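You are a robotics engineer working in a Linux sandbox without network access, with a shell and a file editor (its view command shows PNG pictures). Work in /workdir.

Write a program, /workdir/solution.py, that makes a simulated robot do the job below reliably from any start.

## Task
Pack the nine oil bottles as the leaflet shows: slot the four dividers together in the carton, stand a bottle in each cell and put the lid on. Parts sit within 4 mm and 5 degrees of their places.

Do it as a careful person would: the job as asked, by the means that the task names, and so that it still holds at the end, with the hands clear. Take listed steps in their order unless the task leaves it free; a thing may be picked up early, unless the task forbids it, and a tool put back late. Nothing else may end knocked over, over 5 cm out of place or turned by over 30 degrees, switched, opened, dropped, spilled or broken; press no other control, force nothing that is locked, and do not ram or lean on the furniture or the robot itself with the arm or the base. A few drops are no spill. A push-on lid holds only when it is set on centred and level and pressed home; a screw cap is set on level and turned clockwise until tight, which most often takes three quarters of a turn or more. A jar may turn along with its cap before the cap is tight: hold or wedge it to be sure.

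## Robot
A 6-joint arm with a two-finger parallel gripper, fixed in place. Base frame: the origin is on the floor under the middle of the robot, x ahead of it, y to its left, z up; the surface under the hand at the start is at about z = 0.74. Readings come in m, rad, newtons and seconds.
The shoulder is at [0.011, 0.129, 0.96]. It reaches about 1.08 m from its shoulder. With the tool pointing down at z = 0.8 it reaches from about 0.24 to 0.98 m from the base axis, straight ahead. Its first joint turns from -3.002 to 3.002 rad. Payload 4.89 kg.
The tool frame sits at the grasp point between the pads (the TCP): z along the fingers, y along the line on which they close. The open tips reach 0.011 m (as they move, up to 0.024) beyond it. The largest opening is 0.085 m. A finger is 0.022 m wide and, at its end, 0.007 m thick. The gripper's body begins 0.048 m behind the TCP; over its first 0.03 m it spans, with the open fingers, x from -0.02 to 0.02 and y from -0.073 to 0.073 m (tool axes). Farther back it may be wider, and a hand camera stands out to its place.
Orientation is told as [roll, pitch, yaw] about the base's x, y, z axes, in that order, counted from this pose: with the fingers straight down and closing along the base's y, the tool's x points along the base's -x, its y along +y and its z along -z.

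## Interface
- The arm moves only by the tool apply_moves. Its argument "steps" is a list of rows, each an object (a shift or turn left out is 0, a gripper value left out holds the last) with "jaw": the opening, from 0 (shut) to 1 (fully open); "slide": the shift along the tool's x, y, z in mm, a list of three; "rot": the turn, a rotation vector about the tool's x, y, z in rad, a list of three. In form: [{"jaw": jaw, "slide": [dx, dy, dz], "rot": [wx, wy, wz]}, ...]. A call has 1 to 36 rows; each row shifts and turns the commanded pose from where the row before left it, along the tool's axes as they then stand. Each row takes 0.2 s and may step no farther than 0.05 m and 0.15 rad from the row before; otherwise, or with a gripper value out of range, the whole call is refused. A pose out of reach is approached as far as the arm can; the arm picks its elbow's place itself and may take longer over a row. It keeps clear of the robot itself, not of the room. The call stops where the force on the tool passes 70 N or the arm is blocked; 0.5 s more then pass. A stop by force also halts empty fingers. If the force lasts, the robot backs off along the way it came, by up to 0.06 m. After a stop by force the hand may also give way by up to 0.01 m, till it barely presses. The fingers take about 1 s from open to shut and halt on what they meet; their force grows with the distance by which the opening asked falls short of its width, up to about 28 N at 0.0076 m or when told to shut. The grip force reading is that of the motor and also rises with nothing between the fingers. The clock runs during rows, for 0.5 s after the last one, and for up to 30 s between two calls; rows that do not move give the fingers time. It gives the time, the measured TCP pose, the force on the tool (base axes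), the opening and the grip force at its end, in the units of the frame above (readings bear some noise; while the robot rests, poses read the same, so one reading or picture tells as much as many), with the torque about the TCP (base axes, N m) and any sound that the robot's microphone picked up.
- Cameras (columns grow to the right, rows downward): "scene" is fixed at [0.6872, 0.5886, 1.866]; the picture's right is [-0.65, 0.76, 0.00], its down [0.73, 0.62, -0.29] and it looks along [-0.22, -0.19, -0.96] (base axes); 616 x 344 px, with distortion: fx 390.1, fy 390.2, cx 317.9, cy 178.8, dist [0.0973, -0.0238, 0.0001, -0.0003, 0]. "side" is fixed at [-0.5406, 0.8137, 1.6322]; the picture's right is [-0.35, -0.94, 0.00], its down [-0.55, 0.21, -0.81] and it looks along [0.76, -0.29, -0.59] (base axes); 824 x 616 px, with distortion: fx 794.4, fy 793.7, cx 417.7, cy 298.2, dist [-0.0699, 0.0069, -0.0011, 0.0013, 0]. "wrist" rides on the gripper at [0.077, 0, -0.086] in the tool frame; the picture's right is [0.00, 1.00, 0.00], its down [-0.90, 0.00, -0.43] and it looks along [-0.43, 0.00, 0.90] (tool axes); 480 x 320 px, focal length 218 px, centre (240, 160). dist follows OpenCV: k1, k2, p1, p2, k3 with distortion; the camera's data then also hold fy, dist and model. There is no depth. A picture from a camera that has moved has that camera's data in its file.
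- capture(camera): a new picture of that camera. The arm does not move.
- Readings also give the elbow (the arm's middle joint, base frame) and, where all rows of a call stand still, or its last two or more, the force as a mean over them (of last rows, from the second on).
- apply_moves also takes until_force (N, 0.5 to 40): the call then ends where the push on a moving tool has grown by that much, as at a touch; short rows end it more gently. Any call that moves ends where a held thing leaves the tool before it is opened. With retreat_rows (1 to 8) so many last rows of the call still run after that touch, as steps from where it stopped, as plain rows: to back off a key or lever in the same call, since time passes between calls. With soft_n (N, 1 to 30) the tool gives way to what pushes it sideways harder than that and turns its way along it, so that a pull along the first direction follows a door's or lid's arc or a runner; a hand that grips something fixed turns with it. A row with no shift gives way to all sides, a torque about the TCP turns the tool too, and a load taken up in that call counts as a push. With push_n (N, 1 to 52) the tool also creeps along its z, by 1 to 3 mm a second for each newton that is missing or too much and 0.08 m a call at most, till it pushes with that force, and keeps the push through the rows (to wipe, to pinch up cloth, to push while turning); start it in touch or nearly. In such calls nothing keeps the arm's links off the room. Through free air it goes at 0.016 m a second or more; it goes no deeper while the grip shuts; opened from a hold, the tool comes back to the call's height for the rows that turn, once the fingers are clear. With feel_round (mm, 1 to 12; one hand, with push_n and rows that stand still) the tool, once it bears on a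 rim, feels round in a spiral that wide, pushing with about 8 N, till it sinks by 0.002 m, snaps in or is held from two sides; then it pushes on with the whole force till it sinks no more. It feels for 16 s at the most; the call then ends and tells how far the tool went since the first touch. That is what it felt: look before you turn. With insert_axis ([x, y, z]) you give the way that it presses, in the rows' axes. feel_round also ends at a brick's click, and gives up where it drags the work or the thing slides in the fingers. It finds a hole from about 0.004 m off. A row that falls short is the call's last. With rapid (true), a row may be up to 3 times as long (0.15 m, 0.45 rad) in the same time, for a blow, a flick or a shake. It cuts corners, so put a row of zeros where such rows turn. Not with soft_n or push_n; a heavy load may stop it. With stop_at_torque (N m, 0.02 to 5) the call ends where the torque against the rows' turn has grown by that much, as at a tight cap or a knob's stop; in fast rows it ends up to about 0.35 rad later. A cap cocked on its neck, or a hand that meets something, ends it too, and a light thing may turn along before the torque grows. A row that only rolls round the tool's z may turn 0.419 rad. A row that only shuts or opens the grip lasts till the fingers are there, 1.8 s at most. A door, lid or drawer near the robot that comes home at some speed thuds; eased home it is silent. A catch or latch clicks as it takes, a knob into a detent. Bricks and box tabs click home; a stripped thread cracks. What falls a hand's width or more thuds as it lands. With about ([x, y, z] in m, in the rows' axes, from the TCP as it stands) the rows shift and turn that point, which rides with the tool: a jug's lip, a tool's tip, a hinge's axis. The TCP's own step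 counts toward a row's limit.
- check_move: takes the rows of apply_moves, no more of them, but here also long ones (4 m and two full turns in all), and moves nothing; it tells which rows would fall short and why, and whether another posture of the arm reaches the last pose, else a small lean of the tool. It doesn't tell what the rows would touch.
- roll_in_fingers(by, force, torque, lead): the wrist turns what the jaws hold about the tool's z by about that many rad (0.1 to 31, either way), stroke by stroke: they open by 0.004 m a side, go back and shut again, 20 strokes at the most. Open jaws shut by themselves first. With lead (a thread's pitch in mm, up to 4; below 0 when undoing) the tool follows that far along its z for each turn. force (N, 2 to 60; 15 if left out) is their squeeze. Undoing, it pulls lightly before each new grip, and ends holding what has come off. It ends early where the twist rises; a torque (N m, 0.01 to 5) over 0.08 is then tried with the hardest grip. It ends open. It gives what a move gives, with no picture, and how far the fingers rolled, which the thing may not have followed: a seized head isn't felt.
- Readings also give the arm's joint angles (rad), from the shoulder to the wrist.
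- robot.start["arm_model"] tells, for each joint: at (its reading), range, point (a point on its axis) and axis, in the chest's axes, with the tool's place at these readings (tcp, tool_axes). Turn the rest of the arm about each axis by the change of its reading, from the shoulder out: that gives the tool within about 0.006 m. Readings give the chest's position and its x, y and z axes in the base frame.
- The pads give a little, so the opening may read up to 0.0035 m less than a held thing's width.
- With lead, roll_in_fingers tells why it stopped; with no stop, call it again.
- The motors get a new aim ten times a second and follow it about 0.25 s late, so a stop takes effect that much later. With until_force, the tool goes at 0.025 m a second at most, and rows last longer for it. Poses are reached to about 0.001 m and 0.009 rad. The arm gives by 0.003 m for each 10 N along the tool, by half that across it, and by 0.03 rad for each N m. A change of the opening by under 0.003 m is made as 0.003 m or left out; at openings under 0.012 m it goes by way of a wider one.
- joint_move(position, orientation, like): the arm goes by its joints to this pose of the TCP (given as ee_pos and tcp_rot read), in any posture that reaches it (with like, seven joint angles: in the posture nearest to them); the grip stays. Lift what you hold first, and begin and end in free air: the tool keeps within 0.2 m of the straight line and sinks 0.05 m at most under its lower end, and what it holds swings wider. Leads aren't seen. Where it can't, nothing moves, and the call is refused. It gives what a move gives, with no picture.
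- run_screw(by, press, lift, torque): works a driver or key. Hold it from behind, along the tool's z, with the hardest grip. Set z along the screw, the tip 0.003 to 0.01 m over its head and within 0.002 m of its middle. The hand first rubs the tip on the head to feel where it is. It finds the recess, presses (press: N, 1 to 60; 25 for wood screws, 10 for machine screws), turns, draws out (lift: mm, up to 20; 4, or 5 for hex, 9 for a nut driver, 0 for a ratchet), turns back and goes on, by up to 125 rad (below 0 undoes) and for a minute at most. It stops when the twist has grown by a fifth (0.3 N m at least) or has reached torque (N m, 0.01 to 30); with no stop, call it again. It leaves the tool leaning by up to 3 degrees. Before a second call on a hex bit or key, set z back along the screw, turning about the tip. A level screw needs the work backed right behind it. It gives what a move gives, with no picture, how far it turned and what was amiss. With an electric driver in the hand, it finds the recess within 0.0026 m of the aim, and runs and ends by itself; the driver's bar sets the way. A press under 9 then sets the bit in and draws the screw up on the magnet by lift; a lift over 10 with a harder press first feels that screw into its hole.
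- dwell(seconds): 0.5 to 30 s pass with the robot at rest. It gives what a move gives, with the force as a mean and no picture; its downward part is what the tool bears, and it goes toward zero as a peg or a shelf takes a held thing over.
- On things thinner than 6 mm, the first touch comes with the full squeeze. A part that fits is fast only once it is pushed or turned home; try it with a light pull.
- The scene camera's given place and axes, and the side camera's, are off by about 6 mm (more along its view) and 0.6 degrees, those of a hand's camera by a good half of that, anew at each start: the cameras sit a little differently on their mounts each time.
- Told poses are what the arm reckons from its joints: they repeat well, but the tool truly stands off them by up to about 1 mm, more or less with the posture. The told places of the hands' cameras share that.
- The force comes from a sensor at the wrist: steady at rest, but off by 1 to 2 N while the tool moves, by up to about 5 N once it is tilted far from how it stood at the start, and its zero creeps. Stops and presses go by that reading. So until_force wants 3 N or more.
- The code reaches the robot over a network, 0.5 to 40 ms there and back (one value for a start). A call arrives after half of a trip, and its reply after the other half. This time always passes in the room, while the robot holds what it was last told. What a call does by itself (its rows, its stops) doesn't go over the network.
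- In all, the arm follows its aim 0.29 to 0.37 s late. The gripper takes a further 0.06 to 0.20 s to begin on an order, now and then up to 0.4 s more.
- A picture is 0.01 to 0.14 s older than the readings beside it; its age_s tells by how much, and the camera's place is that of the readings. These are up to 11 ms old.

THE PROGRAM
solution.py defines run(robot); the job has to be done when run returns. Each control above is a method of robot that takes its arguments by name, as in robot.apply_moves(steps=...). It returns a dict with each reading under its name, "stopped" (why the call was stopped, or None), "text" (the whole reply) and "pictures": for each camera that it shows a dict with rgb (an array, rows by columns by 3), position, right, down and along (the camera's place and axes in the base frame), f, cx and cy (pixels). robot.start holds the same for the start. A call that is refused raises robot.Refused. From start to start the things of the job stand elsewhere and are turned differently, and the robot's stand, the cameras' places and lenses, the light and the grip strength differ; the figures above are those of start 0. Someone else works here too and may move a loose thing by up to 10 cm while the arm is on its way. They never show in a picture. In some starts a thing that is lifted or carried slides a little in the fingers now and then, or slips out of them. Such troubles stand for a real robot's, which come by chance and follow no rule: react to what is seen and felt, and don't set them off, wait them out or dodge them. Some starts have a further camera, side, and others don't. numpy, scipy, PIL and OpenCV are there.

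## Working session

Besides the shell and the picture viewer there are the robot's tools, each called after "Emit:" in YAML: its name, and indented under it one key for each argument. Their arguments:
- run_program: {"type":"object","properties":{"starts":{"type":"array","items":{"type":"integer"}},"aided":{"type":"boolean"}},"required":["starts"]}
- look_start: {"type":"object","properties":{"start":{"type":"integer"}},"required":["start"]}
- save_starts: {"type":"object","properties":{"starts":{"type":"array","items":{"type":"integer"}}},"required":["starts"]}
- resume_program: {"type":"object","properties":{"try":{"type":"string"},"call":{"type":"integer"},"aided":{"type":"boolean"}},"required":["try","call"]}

Start 0 reads:
time: 0.0
ee_pos: [0.5493, 0.3276, 1.0997]
tcp_rot: [0.002, -0.001, -0.002]
contact_force: [0.0, 0.0, 0.0]
moment: [0.0, 0.0, 0.0]
grip_width: 0.0852
gripper_force: 0.0
joint angles: [0.36, 0.194, 0.0, 1.468, 1.665, 1.571, 0.361]
elbow: [0.134, 0.0361, 1.377]
chest position: [-0.0002, 0.0001, 0.9599]
chest axes: [[1.0, 0.0, 0.0], [0.0, 1.0, 0.0], [0.0, 0.0, 1.0]]
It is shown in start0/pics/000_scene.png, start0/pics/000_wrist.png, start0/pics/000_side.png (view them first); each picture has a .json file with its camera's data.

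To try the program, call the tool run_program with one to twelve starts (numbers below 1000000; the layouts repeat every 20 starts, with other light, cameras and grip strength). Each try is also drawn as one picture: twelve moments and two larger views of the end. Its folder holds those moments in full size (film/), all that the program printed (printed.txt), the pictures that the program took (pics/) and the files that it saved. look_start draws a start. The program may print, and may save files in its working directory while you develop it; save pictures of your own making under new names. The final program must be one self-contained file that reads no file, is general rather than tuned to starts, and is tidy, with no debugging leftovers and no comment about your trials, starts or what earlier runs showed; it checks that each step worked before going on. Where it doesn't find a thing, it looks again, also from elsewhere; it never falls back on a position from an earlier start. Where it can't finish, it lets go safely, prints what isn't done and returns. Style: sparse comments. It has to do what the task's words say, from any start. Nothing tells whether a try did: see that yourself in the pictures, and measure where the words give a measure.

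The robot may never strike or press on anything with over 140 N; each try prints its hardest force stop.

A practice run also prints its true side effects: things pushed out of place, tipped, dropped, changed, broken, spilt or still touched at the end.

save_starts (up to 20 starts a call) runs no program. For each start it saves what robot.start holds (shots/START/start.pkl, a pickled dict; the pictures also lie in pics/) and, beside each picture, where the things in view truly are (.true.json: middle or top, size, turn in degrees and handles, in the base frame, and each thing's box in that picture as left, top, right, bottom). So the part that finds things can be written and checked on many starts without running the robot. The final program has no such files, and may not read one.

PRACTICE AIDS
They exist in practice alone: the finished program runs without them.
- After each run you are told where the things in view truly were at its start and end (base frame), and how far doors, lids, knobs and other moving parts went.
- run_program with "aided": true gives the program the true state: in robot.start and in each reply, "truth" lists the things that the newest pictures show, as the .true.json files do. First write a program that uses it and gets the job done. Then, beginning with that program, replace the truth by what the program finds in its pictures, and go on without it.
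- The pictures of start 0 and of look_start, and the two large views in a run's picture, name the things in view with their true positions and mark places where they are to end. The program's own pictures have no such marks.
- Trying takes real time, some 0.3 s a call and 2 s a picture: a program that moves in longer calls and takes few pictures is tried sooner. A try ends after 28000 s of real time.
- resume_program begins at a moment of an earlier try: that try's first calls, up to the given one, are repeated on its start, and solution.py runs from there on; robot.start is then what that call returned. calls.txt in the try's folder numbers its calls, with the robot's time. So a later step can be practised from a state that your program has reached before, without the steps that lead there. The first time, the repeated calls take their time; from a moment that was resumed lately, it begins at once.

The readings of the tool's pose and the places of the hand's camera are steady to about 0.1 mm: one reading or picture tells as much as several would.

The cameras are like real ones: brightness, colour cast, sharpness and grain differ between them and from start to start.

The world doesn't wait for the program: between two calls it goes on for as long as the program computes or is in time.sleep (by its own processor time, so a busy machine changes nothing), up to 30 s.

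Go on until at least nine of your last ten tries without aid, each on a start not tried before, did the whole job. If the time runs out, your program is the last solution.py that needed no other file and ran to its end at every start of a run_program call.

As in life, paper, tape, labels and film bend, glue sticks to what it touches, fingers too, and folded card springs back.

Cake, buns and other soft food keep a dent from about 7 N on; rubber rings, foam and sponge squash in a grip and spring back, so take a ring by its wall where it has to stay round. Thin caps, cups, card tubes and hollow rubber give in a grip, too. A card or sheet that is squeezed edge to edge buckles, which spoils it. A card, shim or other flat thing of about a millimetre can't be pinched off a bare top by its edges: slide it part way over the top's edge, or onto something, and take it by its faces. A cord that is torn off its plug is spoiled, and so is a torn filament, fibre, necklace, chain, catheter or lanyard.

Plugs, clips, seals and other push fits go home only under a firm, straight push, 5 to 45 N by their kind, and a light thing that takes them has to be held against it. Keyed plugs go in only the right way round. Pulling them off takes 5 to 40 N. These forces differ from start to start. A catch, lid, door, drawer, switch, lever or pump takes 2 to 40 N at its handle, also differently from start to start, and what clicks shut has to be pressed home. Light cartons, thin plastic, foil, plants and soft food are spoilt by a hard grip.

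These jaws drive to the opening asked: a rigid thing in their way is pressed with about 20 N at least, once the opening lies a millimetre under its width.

```bash
cd /workdir; ls -laR . | head -50; cat start0/pics/*.json; nproc; free -g; python3 -c "import cv2, scipy, numpy, sys; print(cv2.__version__, scipy.__version__, numpy.__version__, sys.version)"
```

```text
.:
total 16
drwxr-xr-x  4 agent agent 4096 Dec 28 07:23 .
drwxr-xr-x 22 root  root  4096 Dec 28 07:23 ..
drwxr-xr-x  2 agent agent 4096 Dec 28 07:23 pics
drwxr-xr-x  3 agent agent 4096 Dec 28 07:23 start0

./pics:
total 8
drwxr-xr-x 2 agent agent 4096 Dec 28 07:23 .
drwxr-xr-x 4 agent agent 4096 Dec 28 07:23 ..

./start0:
total 12
drwxr-xr-x 3 agent agent 4096 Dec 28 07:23 .
drwxr-xr-x 4 agent agent 4096 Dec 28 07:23 ..
drwxr-xr-x 2 agent agent 4096 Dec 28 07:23 pics

./start0/pics:
total 1080
drwxr-xr-x 2 agent agent   4096 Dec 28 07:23 .
drwxr-xr-x 3 agent agent   4096 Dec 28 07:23 ..
-rw-r--r-- 1 agent agent    275 Jan  1  1970 000_scene.json
-rw-r--r-- 1 agent agent 285855 Jan  1  1970 000_scene.png
-rw-r--r-- 1 agent agent    279 Jan  1  1970 000_side.json
-rw-r--r-- 1 agent agent 571378 Jan  1  1970 000_side.png
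-rw-r--r-- 1 agent agent    195 Jan  1  1970 000_wrist.json
-rw-r--r-- 1 agent agent 221864 Jan  1  1970 000_wrist.png
{"position": [0.6872, 0.5886, 1.866], "right": [-0.6453, 0.764, 0.0], "down": [0.7308, 0.6172, -0.2915], "along": [-0.2227, -0.1881, -0.9566], "f": 390.1, "cx": 317.9, "cy": 178.8, "fy": 390.2, "dist": [0.0973, -0.0238, 0.0001, -0.0003, 0], "model": "radial", "age_s": 0.098}{"position": [-0.5406, 0.8137, 1.6322], "right": [-0.3544, -0.9351, 0.0], "down": [-0.5497, 0.2084, -0.8089], "along": [0.7564, -0.2867, -0.5879], "f": 794.4, "cx": 417.7, "cy": 298.2, "fy": 793.7, "dist": [-0.0699, 0.0069, -0.0011, 0.0013, 0], "model": "radial", "age_s": 0.086}{"position": [0.4718, 0.3284, 1.1859], "right": [0.0008, 1.0, 0.0014], "down": [0.9021, -0.0013, 0.4314], "along": [0.4314, 0.0009, -0.9021], "f": 217.6, "cx": 240.0, "cy": 160.0, "age_s": 0.071}2
               total        used        free      shared  buff/cache   available
Mem:               3           0           3           0           0           3
Swap:              0           0           0
4.12.0 1.16.1 2.3.5 3.13.15 (main, Aug  5 2026, 12:25:43) [GCC 15.3.0]
```

View /workdir/start0/pics/000_scene.png

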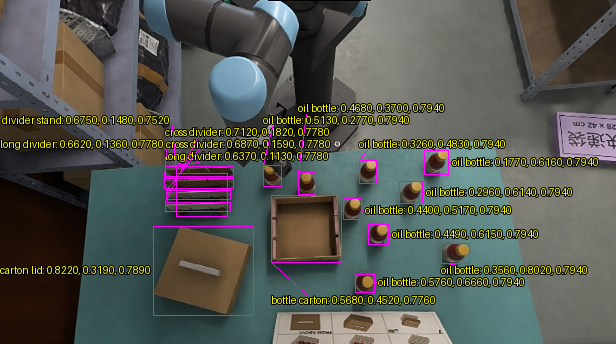

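View /workdir/start0/pics/000_wrist.png

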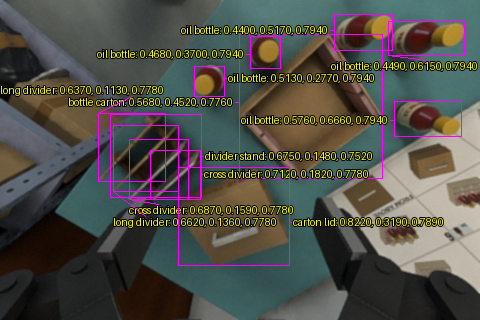

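View /workdir/start0/pics/000_side.png

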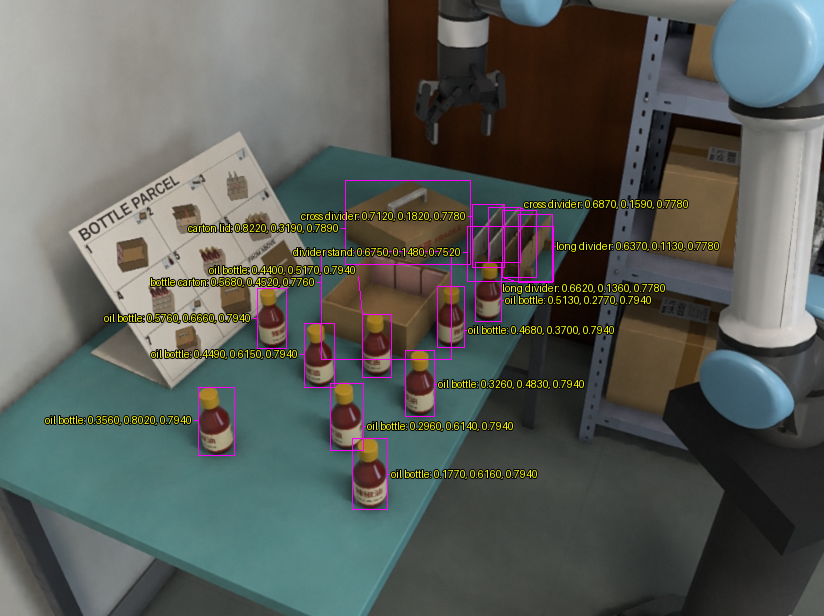

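Emit:
save_starts:
  starts: [0,1,2,3,4,5,6,7,8,9,10,11,12,13,14,15,16,17,18,19]

```text
shots/0: start.pkl, pics/000_scene.true.json, pics/000_wrist.true.json, pics/000_side.true.json
shots/1: start.pkl, pics/000_scene.true.json, pics/000_wrist.true.json, pics/000_side.true.json
shots/2: start.pkl, pics/000_scene.true.json, pics/000_wrist.true.json, pics/000_side.true.json
shots/3: start.pkl, pics/000_scene.true.json, pics/000_wrist.true.json, pics/000_side.true.json
shots/4: start.pkl, pics/000_scene.true.json, pics/000_wrist.true.json, pics/000_side.true.json
shots/5: start.pkl, pics/000_scene.true.json, pics/000_wrist.true.json, pics/000_side.true.json
shots/6: start.pkl, pics/000_scene.true.json, pics/000_wrist.true.json, pics/000_side.true.json
shots/7: start.pkl, pics/000_scene.true.json, pics/000_wrist.true.json, pics/000_side.true.json
shots/8: start.pkl, pics/000_scene.true.json, pics/000_wrist.true.json, pics/000_side.true.json
shots/9: start.pkl, pics/000_scene.true.json, pics/000_wrist.true.json, pics/000_side.true.json
shots/10: start.pkl, pics/000_scene.true.json, pics/000_wrist.true.json, pics/000_side.true.json
shots/11: start.pkl, pics/000_scene.true.json, pics/000_wrist.true.json, pics/000_side.true.json
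shots/12: start.pkl, pics/000_scene.true.json, pics/000_wrist.true.json, pics/000_side.true.json
shots/13: start.pkl, pics/000_scene.true.json, pics/000_wrist.true.json, pics/000_side.true.json
shots/14: start.pkl, pics/000_scene.true.json, pics/000_wrist.true.json, pics/000_side.true.json
shots/15: start.pkl, pics/000_scene.true.json, pics/000_wrist.true.json, pics/000_side.true.json
shots/16: start.pkl, pics/000_scene.true.json, pics/000_wrist.true.json, pics/000_side.true.json
shots/17: start.pkl, pics/000_scene.true.json, pics/000_wrist.true.json, pics/000_side.true.json
shots/18: start.pkl, pics/000_scene.true.json, pics/000_wrist.true.json, pics/000_side.true.json
shots/19: start.pkl, pics/000_scene.true.json, pics/000_wrist.true.json, pics/000_side.true.json
```

```bash
cd /workdir; ls shots/0 shots/0/pics; cat shots/0/pics/000_scene.true.json; echo; python3 -c "
import pickle
d=pickle.load(open('shots/0/start.pkl','rb'))
for k,v in d.items():
    if k=='pictures':
        for c,p in v.items(): print(c,{a:(b if a!='rgb' else b.shape) for a,b in p.items()})
    else: print(k,':',v)
"
```

```text
shots/0:
pics
start.pkl

shots/0/pics:
000_scene.json
000_scene.png
000_scene.true.json
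000_side.json
000_side.png
000_side.true.json
000_wrist.json
000_wrist.png
000_wrist.true.json
{"time_s": 0.0, "things": [{"name": "bottle carton", "centre": [0.568, 0.452, 0.776], "size": [0.182, 0.168, 0.072], "yaw": -47.0, "tilt": 0, "foot_top_z": [0.74, 0.812], "box": [271, 195, 341, 262]}, {"name": "long divider", "centre": [0.637, 0.113, 0.778], "size": [0.174, 0.003, 0.064], "yaw": -47.0, "tilt": 0, "foot_top_z": [0.746, 0.81], "box": [165, 166, 233, 176]}, {"name": "cross divider", "centre": [0.687, 0.159, 0.778], "size": [0.16, 0.003, 0.064], "yaw": -47.0, "tilt": 0, "foot_top_z": [0.746, 0.81], "box": [166, 190, 230, 199]}, {"name": "long divider", "centre": [0.662, 0.136, 0.778], "size": [0.174, 0.003, 0.064], "yaw": -47.0, "tilt": 0, "foot_top_z": [0.746, 0.81], "box": [164, 178, 233, 188]}, {"name": "cross divider", "centre": [0.712, 0.182, 0.778], "size": [0.16, 0.003, 0.064], "yaw": -47.0, "tilt": 0, "foot_top_z": [0.746, 0.81], "box": [165, 202, 230, 211]}, {"name": "oil bottle", "centre": [0.356, 0.802, 0.794], "size": [0.046, 0.046, 0.108], "yaw": -64.0, "tilt": 0, "foot_top_z": [0.74, 0.848], "box": [441, 243, 469, 263]}, {"name": "oil bottle", "centre": [0.44, 0.517, 0.794], "size": [0.046, 0.046, 0.108], "yaw": 123.0, "tilt": 0, "foot_top_z": [0.74, 0.848], "box": [343, 198, 361, 219]}, {"name": "oil bottle", "centre": [0.449, 0.615, 0.794], "size": [0.046, 0.046, 0.108], "yaw": -64.0, "tilt": 0, "foot_top_z": [0.74, 0.848], "box": [368, 224, 388, 244]}, {"name": "oil bottle", "centre": [0.513, 0.277, 0.794], "size": [0.046, 0.046, 0.108], "yaw": -100.0, "tilt": 0, "foot_top_z": [0.74, 0.848], "box": [263, 165, 281, 186]}, {"name": "oil bottle", "centre": [0.177, 0.616, 0.794], "size": [0.046, 0.046, 0.108], "yaw": -22.0, "tilt": 0, "foot_top_z": [0.74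, 0.848], "box": [424, 150, 448, 174]}, {"name": "oil bottle", "centre": [0.326, 0.483, 0.794], "size": [0.046, 0.046, 0.108], "yaw": -82.0, "tilt": 0, "foot_top_z": [0.74, 0.848], "box": [359, 160, 376, 183]}, {"name": "oil bottle", "centre": [0.468, 0.37, 0.794], "size": [0.046, 0.046, 0.108], "yaw": -135.0, "tilt": 0, "foot_top_z": [0.74, 0.848], "box": [298, 172, 315, 194]}, {"name": "oil bottle", "centre": [0.296, 0.614, 0.794], "size": [0.046, 0.046, 0.108], "yaw": -86.0, "tilt": 0, "foot_top_z": [0.74, 0.848], "box": [399, 181, 422, 203]}, {"name": "oil bottle", "centre": [0.576, 0.666, 0.794], "size": [0.046, 0.046, 0.108], "yaw": -141.0, "tilt": 0, "foot_top_z": [0.74, 0.848], "box": [355, 274, 374, 292]}, {"name": "carton lid", "centre": [0.822, 0.319, 0.789], "size": [0.192, 0.178, 0.099], "yaw": -65.0, "tilt": 0, "foot_top_z": [0.74, 0.839], "box": [153, 226, 253, 315]}, {"name": "divider stand", "centre": [0.675, 0.148, 0.752], "size": [0.132, 0.136, 0.024], "yaw": -47.0, "tilt": 0, "foot_top_z": [0.74, 0.764], "box": [176, 173, 227, 216]}]}
stopped : None
text : time: 0.0
ee_pos: [0.5493, 0.3276, 1.0997]
tcp_rot: [0.002, -0.001, -0.002]
contact_force: [0.0, 0.0, 0.0]
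moment: [0.0, 0.0, 0.0]
grip_width: 0.0852
gripper_force: 0.0
joint angles: [0.36, 0.194, 0.0, 1.468, 1.665, 1.571, 0.361]
elbow: [0.134, 0.0361, 1.377]
chest position: [-0.0002, 0.0001, 0.9599]
chest axes: [[1.0, 0.0, 0.0], [0.0, 1.0, 0.0], [0.0, 0.0, 1.0]]
time : 0.0
ee_pos : [0.5493, 0.3276, 1.0997]
tcp_rot : [0.002, -0.001, -0.002]
contact_force : [0.0, 0.0, 0.0]
moment : [0.0, 0.0, 0.0]
grip_width : 0.0852
gripper_force : 0.0
joint angles : [0.36, 0.194, 0.0, 1.468, 1.665, 1.571, 0.361]
elbow : [0.134, 0.0361, 1.377]
chest position : [-0.0002, 0.0001, 0.9599]
chest axes : [[1.0, 0.0, 0.0], [0.0, 1.0, 0.0], [0.0, 0.0, 1.0]]
scene {'position': array([0.6872, 0.5886, 1.866 ]), 'right': array([-0.6453,  0.764 ,  0.    ]), 'down': array([ 0.7308,  0.6172, -0.2915]), 'along': array([-0.2227, -0.1881, -0.9566]), 'f': 390.1, 'cx': 317.9, 'cy': 178.8, 'fy': 390.2, 'dist': array([ 0.0973, -0.0238,  0.0001, -0.0003,  0.    ]), 'model': 'radial', 'age_s': 0.098, 'rgb': (344, 616, 3)}
wrist {'position': array([0.4718, 0.3284, 1.1859]), 'right': array([8.0e-04, 1.0e+00, 1.4e-03]), 'down': array([ 0.9021, -0.0013,  0.4314]), 'along': array([ 4.314e-01,  9.000e-04, -9.021e-01]), 'f': 217.6, 'cx': 240.0, 'cy': 160.0, 'age_s': 0.071, 'rgb': (320, 480, 3)}
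side {'position': array([-0.5406,  0.8137,  1.6322]), 'right': array([-0.3544, -0.9351,  0.    ]), 'down': array([-0.5497,  0.2084, -0.8089]), 'along': array([ 0.7564, -0.2867, -0.5879]), 'f': 794.4, 'cx': 417.7, 'cy': 298.2, 'fy': 793.7, 'dist': array([-0.0699,  0.0069, -0.0011,  0.0013,  0.    ]), 'model': 'radial', 'age_s': 0.086, 'rgb': (616, 824, 3)}
arm_model : {'at': [0.36024, 0.1946, 0.0, 1.46712, 1.66452, 1.5701, 0.36163], 'range': [[-2.96706, 2.96706], [-1.65806, 1.95477], [0.0, 0.0], [0.03491, 2.86234], [-1.15192, 4.76475], [-2.96706, 2.96706], [-3.05433, 3.05433]], 'point': [[0.06, 0.0, 0.0], [0.0114, 0.1291, 0.0], [0.0114, 0.1291, 0.0], [0.1344, 0.0355, 0.417], [0.4998, 0.1731, 0.3814], [0.455, 0.2919, 0.3814], [0.5488, 0.3274, 0.2817]], 'axis': [[0.0, 0.0, 1.0], [-0.3524, 0.9358, 0.0], [0.0, 0.0, 0.0], [-0.3524, 0.9358, 0.0], [0.3524, -0.9358, 0.0], [-0.9358, -0.3524, -0.0029], [0.0025, 0.0017, -1.0]], 'slides': [False, False, False, False, False, False, False], 'tcp': [0.5492, 0.3276, 0.1397], 'tool_axes': [[-1.0, 0.0014, -0.0025], [0.0014, 1.0, 0.0017], [0.0025, 0.0017, -1.0]]}
```

```bash
cd /workdir; python3 -c "
import pickle,json,glob
import numpy as np
for s in range(20):
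    d=pickle.load(open(f'shots/{s}/start.pkl','rb'))
    print('==',s,d['ee_pos'],d['tcp_rot'],d['joint angles'],d['chest position'])
    for c,p in d['pictures'].items(): print('  ',c,p['rgb'].shape,p['position'],p['along'],p['f'],p.get('dist'),p.get('model'))
    th={}
    for f in glob.glob(f'shots/{s}/pics/*.true.json'):
        for t in json.load(open(f))['things']: th[(t['name'],tuple(t['centre']))]=t
    for k in sorted(th):
        t=th[k]
        if t['name']!='oil bottle': print('     ',t['name'],t['centre'],t['size'],t['yaw'],t['foot_top_z'])
    b=[t for t in th.values() if t['name']=='oil bottle']
    print('     bottles',len(b),set(tuple(t['size']) for t in b),[t['centre'][:2] for t in b])
"
```

```text
== 0 [0.5493, 0.3276, 1.0997] [0.002, -0.001, -0.002] [0.36, 0.194, 0.0, 1.468, 1.665, 1.571, 0.361] [-0.0002, 0.0001, 0.9599]
   scene (344, 616, 3) [0.6872 0.5886 1.866 ] [-0.2227 -0.1881 -0.9566] 390.1 [ 0.0973 -0.0238  0.0001 -0.0003  0.    ] radial
   wrist (320, 480, 3) [0.4718 0.3284 1.1859] [ 4.314e-01  9.000e-04 -9.021e-01] 217.6 None None
   side (616, 824, 3) [-0.5406  0.8137  1.6322] [ 0.7564 -0.2867 -0.5879] 794.4 [-0.0699  0.0069 -0.0011  0.0013  0.    ] radial
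      bottle carton [0.568, 0.452, 0.776] [0.182, 0.168, 0.072] -47.0 [0.74, 0.812]
      carton lid [0.822, 0.319, 0.789] [0.192, 0.178, 0.099] -65.0 [0.74, 0.839]
      cross divider [0.687, 0.159, 0.778] [0.16, 0.003, 0.064] -47.0 [0.746, 0.81]
      cross divider [0.712, 0.182, 0.778] [0.16, 0.003, 0.064] -47.0 [0.746, 0.81]
      divider stand [0.675, 0.148, 0.752] [0.132, 0.136, 0.024] -47.0 [0.74, 0.764]
      long divider [0.637, 0.113, 0.778] [0.174, 0.003, 0.064] -47.0 [0.746, 0.81]
      long divider [0.662, 0.136, 0.778] [0.174, 0.003, 0.064] -47.0 [0.746, 0.81]
     bottles 9 {(0.046, 0.046, 0.108)} [[0.356, 0.802], [0.44, 0.517], [0.449, 0.615], [0.513, 0.277], [0.177, 0.616], [0.326, 0.483], [0.468, 0.37], [0.296, 0.614], [0.576, 0.666]]
== 1 [0.2196, 0.4742, 1.1033] [0.0, 0.0, 0.0] [0.976, -0.019, 0.0, 1.691, 1.672, 1.571, 0.976] [0.0, -0.0, 0.9602]
   scene (344, 616, 3) [0.3354 0.3527 1.8521] [ 0.2071 -0.024  -0.978 ] 376.0 [ 0.0973 -0.0238  0.0001 -0.0003  0.    ] radial
   wrist (320, 480, 3) [0.1431 0.4747 1.1899] [ 0.4297 -0.0014 -0.9031] 217.6 None None
   side (616, 824, 3) [ 0.6193 -0.2591  1.6418] [-0.0341  0.5964 -0.802 ] 668.0 [-0.0699  0.0069 -0.0011  0.0013  0.    ] radial
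      bottle carton [0.723, 0.395, 0.776] [0.182, 0.168, 0.072] -133.0 [0.74, 0.812]
      carton lid [0.935, 0.253, 0.789] [0.192, 0.178, 0.099] -66.0 [0.74, 0.839]
      cross divider [0.722, 0.133, 0.778] [0.16, 0.003, 0.064] -48.0 [0.746, 0.81]
      cross divider [0.747, 0.156, 0.778] [0.16, 0.003, 0.064] -48.0 [0.746, 0.81]
      long divider [0.672, 0.088, 0.778] [0.174, 0.003, 0.064] -48.0 [0.746, 0.81]
      long divider [0.697, 0.11, 0.778] [0.174, 0.003, 0.064] -48.0 [0.746, 0.81]
     bottles 9 {(0.046, 0.046, 0.108)} [[0.441, 0.419], [0.418, 0.554], [0.608, 0.6], [0.255, 0.677], [0.556, 0.309], [0.511, 0.641], [0.531, 0.536], [0.23, 0.541], [0.374, 0.722]]
== 2 [0.2135, 0.5238, 1.0819] [0.0, 0.0, 0.0] [1.038, 0.098, 0.0, 1.623, 1.721, 1.571, 1.038] [-0.0, 0.0, 0.9599]
   scene (344, 616, 3) [0.6057 0.1043 1.8495] [ 0.0912  0.2645 -0.9601] 276.3 [ 0.0973 -0.0238  0.0001 -0.0003  0.    ] radial
   wrist (320, 480, 3) [0.1367 0.5244 1.1685] [ 4.292e-01 -5.000e-04 -9.032e-01] 217.6 None None
   side (616, 824, 3) [ 1.0536 -0.2356  1.5405] [-0.375   0.6056 -0.7019] 590.9 [-0.0699  0.0069 -0.0011  0.0013  0.    ] radial
      bottle carton [0.745, 0.424, 0.776] [0.182, 0.168, 0.072] -44.0 [0.74, 0.812]
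      carton lid [0.99, 0.311, 0.789] [0.192, 0.178, 0.099] -32.0 [0.74, 0.839]
      cross divider [0.854, 0.144, 0.778] [0.16, 0.003, 0.064] -37.0 [0.746, 0.81]
      cross divider [0.874, 0.171, 0.778] [0.16, 0.003, 0.064] -37.0 [0.746, 0.81]
      long divider [0.813, 0.089, 0.778] [0.174, 0.003, 0.064] -37.0 [0.746, 0.81]
      long divider [0.833, 0.116, 0.778] [0.174, 0.003, 0.064] -37.0 [0.746, 0.81]
     bottles 9 {(0.046, 0.046, 0.108)} [[0.783, 0.605], [0.658, 0.612], [0.651, 0.304], [0.491, 0.491], [0.621, 0.851], [0.504, 0.646], [0.449, 0.569], [0.577, 0.451], [0.562, 0.351]]
== 3 [0.3422, 0.3016, 1.027] [0.0, 0.0, 0.0] [0.487, -0.204, 0.0, 2.053, 1.847, 1.571, 0.489] [0.0, 0.0001, 0.9599]
   scene (344, 616, 3) [0.4183 0.114  1.8287] [ 0.0815  0.3456 -0.9348] 368.4 [ 0.0973 -0.0238  0.0001 -0.0003  0.    ] radial
   wrist (320, 480, 3) [0.2649 0.3019 1.1137] [ 0.4304 -0.0015 -0.9027] 217.6 None None
   side (616, 824, 3) [0.0021 0.5586 1.7048] [ 0.4946  0.0258 -0.8687] 564.4 [-0.0699  0.0069 -0.0011  0.0013  0.    ] radial
      bottle carton [0.776, 0.552, 0.776] [0.182, 0.168, 0.072] 136.0 [0.74, 0.812]
      carton lid [0.917, 0.31, 0.789] [0.192, 0.178, 0.099] 137.0 [0.74, 0.839]
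      cross divider [0.702, 0.295, 0.778] [0.16, 0.003, 0.064] -42.0 [0.746, 0.81]
      cross divider [0.725, 0.32, 0.778] [0.16, 0.003, 0.064] -42.0 [0.746, 0.81]
      divider stand [0.691, 0.282, 0.752] [0.132, 0.136, 0.024] -42.0 [0.74, 0.764]
      long divider [0.657, 0.245, 0.778] [0.174, 0.003, 0.064] -42.0 [0.746, 0.81]
      long divider [0.679, 0.27, 0.778] [0.174, 0.003, 0.064] -42.0 [0.746, 0.81]
     bottles 9 {(0.046, 0.046, 0.108)} [[0.543, 0.661], [0.27, 0.719], [0.531, 0.467], [0.667, 0.47], [0.589, 0.541], [0.331, 0.588], [0.648, 0.706], [0.536, 0.921], [0.425, 0.788]]
== 4 [0.4592, 0.3476, 1.0773] [0.0, 0.0, 0.0] [0.461, 0.061, 0.0, 1.677, 1.738, 1.571, 0.461] [0.0, -0.0002, 0.9601]
   scene (344, 616, 3) [0.5594 0.2581 1.811 ] [ 0.2023  0.0204 -0.9791] 446.2 [ 0.0973 -0.0238  0.0001 -0.0003  0.    ] radial
   wrist (320, 480, 3) [0.3824 0.3471 1.1637] [ 4.313e-01 -4.000e-04 -9.022e-01] 217.6 None None
   side (616, 824, 3) [-0.5423  0.3915  1.9678] [ 0.7398 -0.0178 -0.6726] 794.4 [-0.0699  0.0069 -0.0011  0.0013  0.    ] radial
      bottle carton [0.765, 0.328, 0.776] [0.182, 0.168, 0.072] -44.0 [0.74, 0.812]
      carton lid [1.077, 0.249, 0.789] [0.192, 0.178, 0.099] 73.0 [0.74, 0.839]
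      cross divider [0.89, 0.085, 0.778] [0.16, 0.003, 0.064] -16.0 [0.746, 0.81]
      cross divider [0.899, 0.118, 0.778] [0.16, 0.003, 0.064] -16.0 [0.746, 0.81]
      long divider [0.871, 0.02, 0.778] [0.174, 0.003, 0.064] -16.0 [0.746, 0.81]
      long divider [0.88, 0.053, 0.778] [0.174, 0.003, 0.064] -16.0 [0.746, 0.81]
     bottles 9 {(0.046, 0.046, 0.108)} [[0.484, 0.432], [0.653, 0.622], [0.523, 0.52], [0.861, 0.458], [0.704, 0.46], [0.571, 0.278], [0.613, 0.547], [0.769, 0.512], [0.459, 0.593]]
== 5 [0.3627, 0.3199, 1.0033] [0.0, 0.0, 0.0] [0.504, -0.113, 0.0, 2.04, 1.927, 1.571, 0.503] [0.0, -0.0, 0.96]
   scene (344, 616, 3) [0.2335 0.3942 1.801 ] [ 0.2934 -0.0426 -0.955 ] 350.3 [ 0.0973 -0.0238  0.0001 -0.0003  0.    ] radial
   wrist (320, 480, 3) [0.2854 0.3193 1.0898] [ 4.296e-01 -3.000e-04 -9.030e-01] 217.6 None None
   side (616, 824, 3) [ 1.0147 -0.2128  1.524 ] [-0.4306  0.5524 -0.7137] 593.8 [-0.0699  0.0069 -0.0011  0.0013  0.    ] radial
      bottle carton [0.592, 0.341, 0.776] [0.182, 0.168, 0.072] -108.0 [0.74, 0.812]
      carton lid [0.966, 0.274, 0.789] [0.192, 0.178, 0.099] -118.0 [0.74, 0.839]
      cross divider [0.771, 0.126, 0.778] [0.16, 0.003, 0.064] -18.0 [0.746, 0.81]
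      cross divider [0.782, 0.158, 0.778] [0.16, 0.003, 0.064] -18.0 [0.746, 0.81]
      long divider [0.75, 0.061, 0.778] [0.174, 0.003, 0.064] -18.0 [0.746, 0.81]
      long divider [0.761, 0.093, 0.778] [0.174, 0.003, 0.064] -18.0 [0.746, 0.81]
     bottles 9 {(0.046, 0.046, 0.108)} [[0.431, 0.487], [0.346, 0.605], [0.378, 0.396], [0.48, 0.572], [0.618, 0.592], [0.538, 0.652], [0.73, 0.459], [0.563, 0.794], [0.237, 0.608]]
== 6 [0.5727, -0.1754, 1.0832] [0.0, 0.0, 0.0] [-0.579, 0.087, 0.0, 1.632, 1.719, 1.569, -0.581] [-0.0, -0.0, 0.96]
   scene (344, 616, 3) [0.2839 0.2137 1.8022] [ 0.3441 -0.0135 -0.9388] 407.6 [ 0.0973 -0.0238  0.0001 -0.0003  0.    ] radial
   wrist (320, 480, 3) [ 0.4965 -0.1759  1.1699] [ 4.309e-01  6.000e-04 -9.024e-01] 217.6 None None
   side (616, 824, 3) [-0.0259  0.637   1.4913] [ 0.6493 -0.3687 -0.6652] 719.6 [-0.0699  0.0069 -0.0011  0.0013  0.    ] radial
      bottle carton [0.725, 0.295, 0.776] [0.182, 0.168, 0.072] -145.0 [0.74, 0.812]
      carton lid [1.047, 0.265, 0.789] [0.192, 0.178, 0.099] -51.0 [0.74, 0.839]
      cross divider [0.796, 0.054, 0.778] [0.16, 0.003, 0.064] -48.0 [0.746, 0.81]
      cross divider [0.821, 0.077, 0.778] [0.16, 0.003, 0.064] -48.0 [0.746, 0.81]
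      long divider [0.745, 0.008, 0.778] [0.174, 0.003, 0.064] -48.0 [0.746, 0.81]
      long divider [0.771, 0.031, 0.778] [0.174, 0.003, 0.064] -48.0 [0.746, 0.81]
     bottles 9 {(0.046, 0.046, 0.108)} [[0.445, 0.631], [0.484, 0.303], [0.437, 0.401], [0.344, 0.438], [0.479, 0.477], [0.401, 0.517], [0.591, 0.518], [0.622, 0.577], [0.523, 0.559]]
== 7 [0.4628, 0.3734, 1.0961] [0.0, 0.0, 0.0] [0.501, 0.101, 0.0, 1.583, 1.686, 1.571, 0.501] [0.0001, 0.0001, 0.9599]
   scene (344, 616, 3) [0.7323 0.4186 2.158 ] [-0.1037 -0.0672 -0.9923] 467.6 [ 0.0973 -0.0238  0.0001 -0.0003  0.    ] radial
   wrist (320, 480, 3) [0.385  0.3735 1.1824] [ 4.310e-01  9.000e-04 -9.023e-01] 217.6 None None
   side (616, 824, 3) [ 0.5746 -0.4751  1.8964] [-0.0243  0.6018 -0.7983] 794.4 [-0.0699  0.0069 -0.0011  0.0013  0.    ] radial
      bottle carton [0.652, 0.341, 0.776] [0.182, 0.168, 0.072] 141.0 [0.74, 0.812]
      carton lid [0.916, 0.211, 0.789] [0.192, 0.178, 0.099] -55.0 [0.74, 0.839]
      cross divider [0.716, 0.13, 0.778] [0.16, 0.003, 0.064] -45.0 [0.746, 0.81]
      cross divider [0.74, 0.154, 0.778] [0.16, 0.003, 0.064] -45.0 [0.746, 0.81]
      long divider [0.668, 0.082, 0.778] [0.174, 0.003, 0.064] -45.0 [0.746, 0.81]
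      long divider [0.692, 0.106, 0.778] [0.174, 0.003, 0.064] -45.0 [0.746, 0.81]
     bottles 9 {(0.046, 0.046, 0.108)} [[0.409, 0.398], [0.333, 0.464], [0.504, 0.271], [0.627, 0.597], [0.511, 0.511], [0.752, 0.497], [0.383, 0.529], [0.352, 0.618], [0.536, 0.641]]
== 8 [0.3473, 0.4322, 1.1044] [0.0, -0.002, 0.0] [0.723, 0.026, 0.0, 1.644, 1.67, 1.571, 0.723] [-0.0001, -0.0, 0.9598]
   scene (344, 616, 3) [0.6259 0.0985 1.8836] [ 0.0231  0.158  -0.9872] 320.4 [ 0.0973 -0.0238  0.0001 -0.0003  0.    ] radial
   wrist (320, 480, 3) [0.2708 0.4322 1.1907] [ 4.329e-01  2.000e-04 -9.014e-01] 217.6 None None
   side (616, 824, 3) [ 1.0679 -0.3419  1.5012] [-0.4163  0.6121 -0.6723] 604.3 [-0.0699  0.0069 -0.0011  0.0013  0.    ] radial
      bottle carton [0.699, 0.34, 0.776] [0.182, 0.168, 0.072] -42.0 [0.74, 0.812]
      carton lid [1.029, 0.199, 0.789] [0.192, 0.178, 0.099] 20.0 [0.74, 0.839]
      cross divider [0.765, 0.094, 0.778] [0.16, 0.003, 0.064] -59.0 [0.746, 0.81]
      cross divider [0.794, 0.111, 0.778] [0.16, 0.003, 0.064] -59.0 [0.746, 0.81]
      long divider [0.706, 0.059, 0.778] [0.174, 0.003, 0.064] -59.0 [0.746, 0.81]
      long divider [0.735, 0.076, 0.778] [0.174, 0.003, 0.064] -59.0 [0.746, 0.81]
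     bottles 9 {(0.046, 0.046, 0.108)} [[0.773, 0.493], [0.286, 0.564], [0.553, 0.478], [0.399, 0.413], [0.615, 0.219], [0.526, 0.265], [0.532, 0.692], [0.568, 0.612], [0.346, 0.659]]
== 9 [0.5095, 0.3449, 1.0542] [0.0, 0.0, 0.0] [0.415, 0.159, 0.0, 1.627, 1.785, 1.569, 0.415] [-0.0, -0.0, 0.9602]
   scene (344, 616, 3) [0.3223 0.3814 1.8137] [ 0.2808 -0.0513 -0.9584] 377.0 [ 0.0973 -0.0238  0.0001 -0.0003  0.    ] radial
   wrist (320, 480, 3) [0.4326 0.3455 1.1405] [ 0.4295  0.0016 -0.9031] 217.6 None None
   side (616, 824, 3) [-0.5358  0.447   2.1489] [ 0.6529 -0.0102 -0.7574] 794.4 [-0.0699  0.0069 -0.0011  0.0013  0.    ] radial
      bottle carton [0.657, 0.401, 0.776] [0.182, 0.168, 0.072] -75.0 [0.74, 0.812]
      carton lid [1.01, 0.345, 0.789] [0.192, 0.178, 0.099] 169.0 [0.74, 0.839]
      cross divider [0.78, 0.162, 0.778] [0.16, 0.003, 0.064] -24.0 [0.746, 0.81]
      cross divider [0.793, 0.193, 0.778] [0.16, 0.003, 0.064] -24.0 [0.746, 0.81]
      divider stand [0.773, 0.146, 0.752] [0.132, 0.136, 0.024] -24.0 [0.74, 0.764]
      long divider [0.752, 0.099, 0.778] [0.174, 0.003, 0.064] -24.0 [0.746, 0.81]
      long divider [0.766, 0.131, 0.778] [0.174, 0.003, 0.064] -24.0 [0.746, 0.81]
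     bottles 9 {(0.046, 0.046, 0.108)} [[0.49, 0.338], [0.5, 0.499], [0.316, 0.572], [0.744, 0.557], [0.416, 0.424], [0.508, 0.603], [0.34, 0.477], [0.366, 0.728], [0.404, 0.559]]
== 10 [0.5206, 0.2079, 1.1015] [0.0, -0.002, 0.0] [0.155, -0.007, 0.0, 1.684, 1.679, 1.571, 0.155] [-0.0, -0.0, 0.9598]
   scene (344, 616, 3) [0.2433 0.1396 2.1599] [ 0.1902  0.1957 -0.962 ] 467.6 [ 0.0973 -0.0238  0.0001 -0.0003  0.    ] radial
   wrist (320, 480, 3) [0.4443 0.2077 1.188 ] [ 4.321e-01  9.000e-04 -9.019e-01] 217.6 None None
   side (616, 824, 3) [-0.1463  0.5951  1.5324] [ 0.6808 -0.1851 -0.7087] 649.6 [-0.0699  0.0069 -0.0011  0.0013  0.    ] radial
      bottle carton [0.647, 0.407, 0.776] [0.182, 0.168, 0.072] 69.0 [0.74, 0.812]
      carton lid [0.94, 0.327, 0.789] [0.192, 0.178, 0.099] 16.0 [0.74, 0.839]
      cross divider [0.72, 0.129, 0.778] [0.16, 0.003, 0.064] -48.0 [0.746, 0.81]
      cross divider [0.745, 0.151, 0.778] [0.16, 0.003, 0.064] -48.0 [0.746, 0.81]
      divider stand [0.707, 0.117, 0.752] [0.132, 0.136, 0.024] -48.0 [0.74, 0.764]
      long divider [0.669, 0.083, 0.778] [0.174, 0.003, 0.064] -48.0 [0.746, 0.81]
      long divider [0.694, 0.106, 0.778] [0.174, 0.003, 0.064] -48.0 [0.746, 0.81]
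     bottles 9 {(0.046, 0.046, 0.108)} [[0.439, 0.742], [0.317, 0.78], [0.369, 0.515], [0.261, 0.553], [0.467, 0.34], [0.505, 0.623], [0.581, 0.577], [0.341, 0.662], [0.414, 0.413]]
== 11 [0.5471, 0.1198, 1.042] [0.0, 0.0, 0.0] [-0.03, 0.01, 0.0, 1.82, 1.831, 1.571, -0.03] [-0.0001, 0.0002, 0.96]
   scene (344, 616, 3) [0.4613 0.1678 1.8377] [ 0.0565  0.1912 -0.9799] 303.9 [ 0.0973 -0.0238  0.0001 -0.0003  0.    ] radial
   wrist (320, 480, 3) [0.4704 0.1187 1.1285] [ 4.294e-01  7.000e-04 -9.032e-01] 217.6 None None
   side (616, 824, 3) [-0.134  0.787  1.434] [ 0.7047 -0.3196 -0.6335] 640.5 [-0.0699  0.0069 -0.0011  0.0013  0.    ] radial
      bottle carton [0.619, 0.539, 0.776] [0.182, 0.168, 0.072] -140.0 [0.74, 0.812]
      carton lid [0.882, 0.322, 0.789] [0.192, 0.178, 0.099] -20.0 [0.74, 0.839]
      cross divider [0.785, 0.143, 0.778] [0.16, 0.003, 0.064] -47.0 [0.746, 0.81]
      cross divider [0.81, 0.166, 0.778] [0.16, 0.003, 0.064] -47.0 [0.746, 0.81]
      divider stand [0.772, 0.131, 0.752] [0.132, 0.136, 0.024] -47.0 [0.74, 0.764]
      long divider [0.735, 0.096, 0.778] [0.174, 0.003, 0.064] -47.0 [0.746, 0.81]
      long divider [0.76, 0.12, 0.778] [0.174, 0.003, 0.064] -47.0 [0.746, 0.81]
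     bottles 9 {(0.046, 0.046, 0.108)} [[0.638, 0.273], [0.417, 0.67], [0.344, 0.756], [0.796, 0.481], [0.353, 0.605], [0.478, 0.761], [0.395, 0.502], [0.51, 0.845], [0.225, 0.64]]
== 12 [0.3567, 0.313, 1.0607] [0.0, 0.0, 0.003] [0.496, -0.176, 0.0, 1.941, 1.765, 1.571, 0.492] [0.0001, 0.0, 0.9601]
   scene (344, 616, 3) [0.2982 0.2935 1.825 ] [ 0.3027  0.2094 -0.9298] 451.4 [ 0.0973 -0.0238  0.0001 -0.0003  0.    ] radial
   wrist (320, 480, 3) [0.2803 0.3129 1.1473] [ 0.4291  0.0017 -0.9032] 217.6 None None
   side (616, 824, 3) [-0.2756  0.8196  1.8877] [ 0.6146 -0.1985 -0.7634] 794.4 [-0.0699  0.0069 -0.0011  0.0013  0.    ] radial
      bottle carton [0.724, 0.6, 0.776] [0.182, 0.168, 0.072] -132.0 [0.74, 0.812]
      carton lid [0.897, 0.389, 0.789] [0.192, 0.178, 0.099] 74.0 [0.74, 0.839]
      cross divider [0.767, 0.227, 0.778] [0.16, 0.003, 0.064] -41.0 [0.746, 0.81]
      cross divider [0.789, 0.253, 0.778] [0.16, 0.003, 0.064] -41.0 [0.746, 0.81]
      long divider [0.722, 0.176, 0.778] [0.174, 0.003, 0.064] -41.0 [0.746, 0.81]
      long divider [0.744, 0.202, 0.778] [0.174, 0.003, 0.064] -41.0 [0.746, 0.81]
     bottles 9 {(0.046, 0.046, 0.108)} [[0.608, 0.329], [0.547, 0.602], [0.325, 0.888], [0.374, 0.658], [0.383, 0.802], [0.468, 0.58], [0.681, 0.426], [0.292, 0.721], [0.593, 0.804]]
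== 13 [0.3473, 0.2901, 1.09] [0.0, 0.0, 0.0] [0.456, -0.248, 0.0, 1.92, 1.672, 1.571, 0.457] [0.0001, 0.0001, 0.9601]
   scene (344, 616, 3) [0.4289 0.4644 1.8723] [ 0.0491 -0.0826 -0.9954] 272.4 [ 0.0973 -0.0238  0.0001 -0.0003  0.    ] radial
   wrist (320, 480, 3) [0.27   0.291  1.1769] [ 0.4309 -0.0012 -0.9024] 217.6 None None
   side (616, 824, 3) [ 0.637  -0.2005  1.6433] [-0.0008  0.628  -0.7782] 676.1 [-0.0699  0.0069 -0.0011  0.0013  0.    ] radial
      bottle carton [0.674, 0.476, 0.776] [0.182, 0.168, 0.072] -53.0 [0.74, 0.812]
      carton lid [0.973, 0.325, 0.789] [0.192, 0.178, 0.099] -44.0 [0.74, 0.839]
      cross divider [0.729, 0.23, 0.778] [0.16, 0.003, 0.064] -39.0 [0.746, 0.81]
      cross divider [0.751, 0.257, 0.778] [0.16, 0.003, 0.064] -39.0 [0.746, 0.81]
      long divider [0.686, 0.178, 0.778] [0.174, 0.003, 0.064] -39.0 [0.746, 0.81]
      long divider [0.708, 0.204, 0.778] [0.174, 0.003, 0.064] -39.0 [0.746, 0.81]
     bottles 9 {(0.046, 0.046, 0.108)} [[0.478, 0.425], [0.273, 0.729], [0.337, 0.681], [0.546, 0.312], [0.476, 0.671], [0.495, 0.749], [0.475, 0.554], [0.37, 0.489], [0.597, 0.634]]
== 14 [0.5323, 0.2886, 1.0765] [0.0, 0.0, 0.002] [0.304, 0.119, 0.0, 1.616, 1.735, 1.571, 0.304] [0.0, 0.0, 0.96]
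   scene (344, 616, 3) [0.474  0.3289 1.7986] [ 0.1311  0.0656 -0.9892] 317.0 [ 0.0973 -0.0238  0.0001 -0.0003  0.    ] radial
   wrist (320, 480, 3) [0.456  0.2888 1.1628] [ 0.43    0.0016 -0.9028] 217.6 None None
   side (616, 824, 3) [0.038  0.7264 1.5295] [ 0.6195 -0.2811 -0.733 ] 679.1 [-0.0699  0.0069 -0.0011  0.0013  0.    ] radial
      bottle carton [0.699, 0.504, 0.776] [0.182, 0.168, 0.072] 147.0 [0.74, 0.812]
      carton lid [0.931, 0.364, 0.789] [0.192, 0.178, 0.099] 138.0 [0.74, 0.839]
      cross divider [0.798, 0.213, 0.778] [0.16, 0.003, 0.064] -57.0 [0.746, 0.81]
      cross divider [0.827, 0.232, 0.778] [0.16, 0.003, 0.064] -57.0 [0.746, 0.81]
      divider stand [0.784, 0.204, 0.752] [0.132, 0.136, 0.024] -57.0 [0.74, 0.764]
      long divider [0.741, 0.176, 0.778] [0.174, 0.003, 0.064] -57.0 [0.746, 0.81]
      long divider [0.77, 0.195, 0.778] [0.174, 0.003, 0.064] -57.0 [0.746, 0.81]
     bottles 9 {(0.046, 0.046, 0.108)} [[0.54, 0.594], [0.397, 0.546], [0.607, 0.772], [0.582, 0.348], [0.446, 0.614], [0.399, 0.711], [0.65, 0.689], [0.602, 0.627], [0.498, 0.692]]
== 15 [0.5477, 0.2112, 1.0947] [0.0, 0.0, 0.0] [0.154, 0.059, 0.0, 1.632, 1.691, 1.571, 0.154] [0.0, 0.0, 0.9601]
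   scene (344, 616, 3) [0.674  0.0833 1.8136] [-0.085   0.2994 -0.9503] 290.3 [ 0.0973 -0.0238  0.0001 -0.0003  0.    ] radial
   wrist (320, 480, 3) [0.4706 0.2107 1.1814] [ 0.4293  0.0013 -0.9032] 217.6 None None
   side (616, 824, 3) [-0.0176  0.69    1.5025] [ 0.6239 -0.2576 -0.7378] 651.3 [-0.0699  0.0069 -0.0011  0.0013  0.    ] radial
      bottle carton [0.626, 0.428, 0.776] [0.182, 0.168, 0.072] -44.0 [0.74, 0.812]
      carton lid [1.035, 0.302, 0.789] [0.192, 0.178, 0.099] -38.0 [0.74, 0.839]
      cross divider [0.784, 0.147, 0.778] [0.16, 0.003, 0.064] -50.0 [0.746, 0.81]
      cross divider [0.81, 0.169, 0.778] [0.16, 0.003, 0.064] -50.0 [0.746, 0.81]
      divider stand [0.771, 0.136, 0.752] [0.132, 0.136, 0.024] -50.0 [0.74, 0.764]
      long divider [0.731, 0.104, 0.778] [0.174, 0.003, 0.064] -50.0 [0.746, 0.81]
      long divider [0.758, 0.126, 0.778] [0.174, 0.003, 0.064] -50.0 [0.746, 0.81]
     bottles 9 {(0.046, 0.046, 0.108)} [[0.563, 0.585], [0.381, 0.519], [0.407, 0.642], [0.317, 0.632], [0.593, 0.787], [0.483, 0.543], [0.591, 0.258], [0.442, 0.464], [0.807, 0.441]]
== 16 [0.2326, 0.4666, 1.0183] [0.0, 0.0, 0.0] [0.944, 0.017, 0.0, 1.876, 1.894, 1.571, 0.944] [-0.0, -0.0, 0.9601]
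   scene (344, 616, 3) [0.2127 0.3947 1.8618] [ 0.1824 -0.0125 -0.9831] 289.0 [ 0.0973 -0.0238  0.0001 -0.0003  0.    ] radial
   wrist (320, 480, 3) [0.1565 0.467  1.1049] [ 4.304e-01 -2.000e-04 -9.026e-01] 217.6 None None
   side (616, 824, 3) [1.2229 0.0745 1.5289] [-0.6703  0.2525 -0.6978] 581.2 [-0.0699  0.0069 -0.0011  0.0013  0.    ] radial
      bottle carton [0.604, 0.398, 0.776] [0.182, 0.168, 0.072] -49.0 [0.74, 0.812]
      carton lid [0.924, 0.312, 0.789] [0.192, 0.178, 0.099] -1.0 [0.74, 0.839]
      cross divider [0.681, 0.188, 0.778] [0.16, 0.003, 0.064] -58.0 [0.746, 0.81]
      cross divider [0.71, 0.206, 0.778] [0.16, 0.003, 0.064] -58.0 [0.746, 0.81]
      long divider [0.624, 0.151, 0.778] [0.174, 0.003, 0.064] -58.0 [0.746, 0.81]
      long divider [0.653, 0.17, 0.778] [0.174, 0.003, 0.064] -58.0 [0.746, 0.81]
     bottles 9 {(0.046, 0.046, 0.108)} [[0.392, 0.351], [0.183, 0.606], [0.386, 0.592], [0.506, 0.798], [0.484, 0.702], [0.316, 0.449], [0.2, 0.716], [0.485, 0.488], [0.53, 0.552]]
== 17 [0.5528, 0.0921, 1.0741] [-0.002, -0.002, 0.002] [-0.086, -0.007, 0.0, 1.756, 1.751, 1.571, -0.087] [-0.0, 0.0, 0.9601]
   scene (344, 616, 3) [0.5567 0.0815 1.7856] [ 0.0041  0.2618 -0.9651] 290.9 [ 0.0973 -0.0238  0.0001 -0.0003  0.    ] radial
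   wrist (320, 480, 3) [0.4763 0.0927 1.1604] [ 0.434  -0.001  -0.9009] 217.6 None None
   side (616, 824, 3) [-0.2522  0.6567  1.7905] [ 0.6664 -0.1809 -0.7233] 794.4 [-0.0699  0.0069 -0.0011  0.0013  0.    ] radial
      bottle carton [0.679, 0.458, 0.776] [0.182, 0.168, 0.072] -125.0 [0.74, 0.812]
      carton lid [0.97, 0.446, 0.789] [0.192, 0.178, 0.099] 136.0 [0.74, 0.839]
      cross divider [0.857, 0.144, 0.778] [0.16, 0.003, 0.064] -45.0 [0.746, 0.81]
      cross divider [0.881, 0.168, 0.778] [0.16, 0.003, 0.064] -45.0 [0.746, 0.81]
      divider stand [0.845, 0.132, 0.752] [0.132, 0.136, 0.024] -45.0 [0.74, 0.764]
      long divider [0.809, 0.096, 0.778] [0.174, 0.003, 0.064] -45.0 [0.746, 0.81]
      long divider [0.833, 0.12, 0.778] [0.174, 0.003, 0.064] -45.0 [0.746, 0.81]
     bottles 9 {(0.046, 0.046, 0.108)} [[0.672, 0.263], [0.404, 0.439], [0.341, 0.665], [0.569, 0.272], [0.508, 0.365], [0.504, 0.491], [0.421, 0.701], [0.424, 0.576], [0.51, 0.74]]
== 18 [0.5584, 0.046, 1.1058] [0.0, -0.002, 0.0] [-0.18, -0.019, 0.0, 1.684, 1.667, 1.571, -0.18] [-0.0, 0.0, 0.9597]
   scene (344, 616, 3) [0.6973 0.1516 1.8695] [-0.0764  0.1485 -0.986 ] 257.5 [ 0.0973 -0.0238  0.0001 -0.0003  0.    ] radial
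   wrist (320, 480, 3) [0.4812 0.0463 1.192 ] [ 0.4322  0.0014 -0.9018] 217.6 None None
   side (616, 824, 3) [0.0542 0.6698 1.6182] [ 0.5588 -0.2795 -0.7808] 603.7 [-0.0699  0.0069 -0.0011  0.0013  0.    ] radial
      bottle carton [0.713, 0.537, 0.776] [0.182, 0.168, 0.072] -45.0 [0.74, 0.812]
      carton lid [1.005, 0.245, 0.789] [0.192, 0.178, 0.099] 38.0 [0.74, 0.839]
      cross divider [0.879, 0.109, 0.778] [0.16, 0.003, 0.064] -51.0 [0.746, 0.81]
      cross divider [0.906, 0.13, 0.778] [0.16, 0.003, 0.064] -51.0 [0.746, 0.81]
      long divider [0.826, 0.066, 0.778] [0.174, 0.003, 0.064] -51.0 [0.746, 0.81]
      long divider [0.853, 0.087, 0.778] [0.174, 0.003, 0.064] -51.0 [0.746, 0.81]
     bottles 9 {(0.046, 0.046, 0.108)} [[0.758, 0.233], [0.498, 0.44], [0.368, 0.525], [0.521, 0.616], [0.355, 0.657], [0.681, 0.317], [0.478, 0.555], [0.498, 0.693], [0.703, 0.718]]
== 19 [0.2066, 0.5941, 1.0567] [0.0, 0.0, 0.002] [1.108, 0.265, 0.0, 1.489, 1.754, 1.571, 1.107] [0.0, -0.0, 0.9599]
   scene (344, 616, 3) [0.423  0.3126 1.8485] [ 0.2554  0.0598 -0.965 ] 341.2 [ 0.0973 -0.0238  0.0001 -0.0003  0.    ] radial
   wrist (320, 480, 3) [0.1295 0.5931 1.1434] [ 4.297e-01 -3.000e-04 -9.029e-01] 217.6 None None
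   side (616, 824, 3) [ 1.1491 -0.3937  1.81  ] [-0.3159  0.5993 -0.7355] 794.4 [-0.0699  0.0069 -0.0011  0.0013  0.    ] radial
      bottle carton [0.808, 0.504, 0.776] [0.182, 0.168, 0.072] -70.0 [0.74, 0.812]
      carton lid [1.016, 0.325, 0.789] [0.192, 0.178, 0.099] -40.0 [0.74, 0.839]
      cross divider [0.882, 0.187, 0.778] [0.16, 0.003, 0.064] -42.0 [0.746, 0.81]
      cross divider [0.904, 0.212, 0.778] [0.16, 0.003, 0.064] -42.0 [0.746, 0.81]
      long divider [0.837, 0.136, 0.778] [0.174, 0.003, 0.064] -42.0 [0.746, 0.81]
      long divider [0.859, 0.161, 0.778] [0.174, 0.003, 0.064] -42.0 [0.746, 0.81]
     bottles 9 {(0.046, 0.046, 0.108)} [[0.567, 0.538], [0.478, 0.572], [0.614, 0.796], [0.592, 0.708], [0.611, 0.438], [0.753, 0.693], [0.639, 0.335], [0.382, 0.666], [0.641, 0.624]]
```

```bash
cd /workdir; mkdir -p v; python3 -c "
import cv2,numpy as np
for cam in ['scene','wrist','side']:
    ims=[]
    for s in range(20):
        im=cv2.imread(f'shots/{s}/pics/000_{cam}.png')
        w,h=(480,300)
        k=min(w/im.shape[1],h/im.shape[0])
        im=cv2.resize(im,None,fx=k,fy=k,interpolation=cv2.INTER_AREA)
        c=np.zeros((h,w,3),np.uint8); c[:im.shape[0],:im.shape[1]]=im[:h,:w]
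        cv2.putText(c,str(s),(5,20),0,0.7,(0,255,255),2)
        ims.append(c)
    cv2.imwrite(f'v/all_{cam}.png',np.vstack([np.hstack(ims[i*4:i*4+4]) for i in range(5)]))
"
```

```text
(no output)
```

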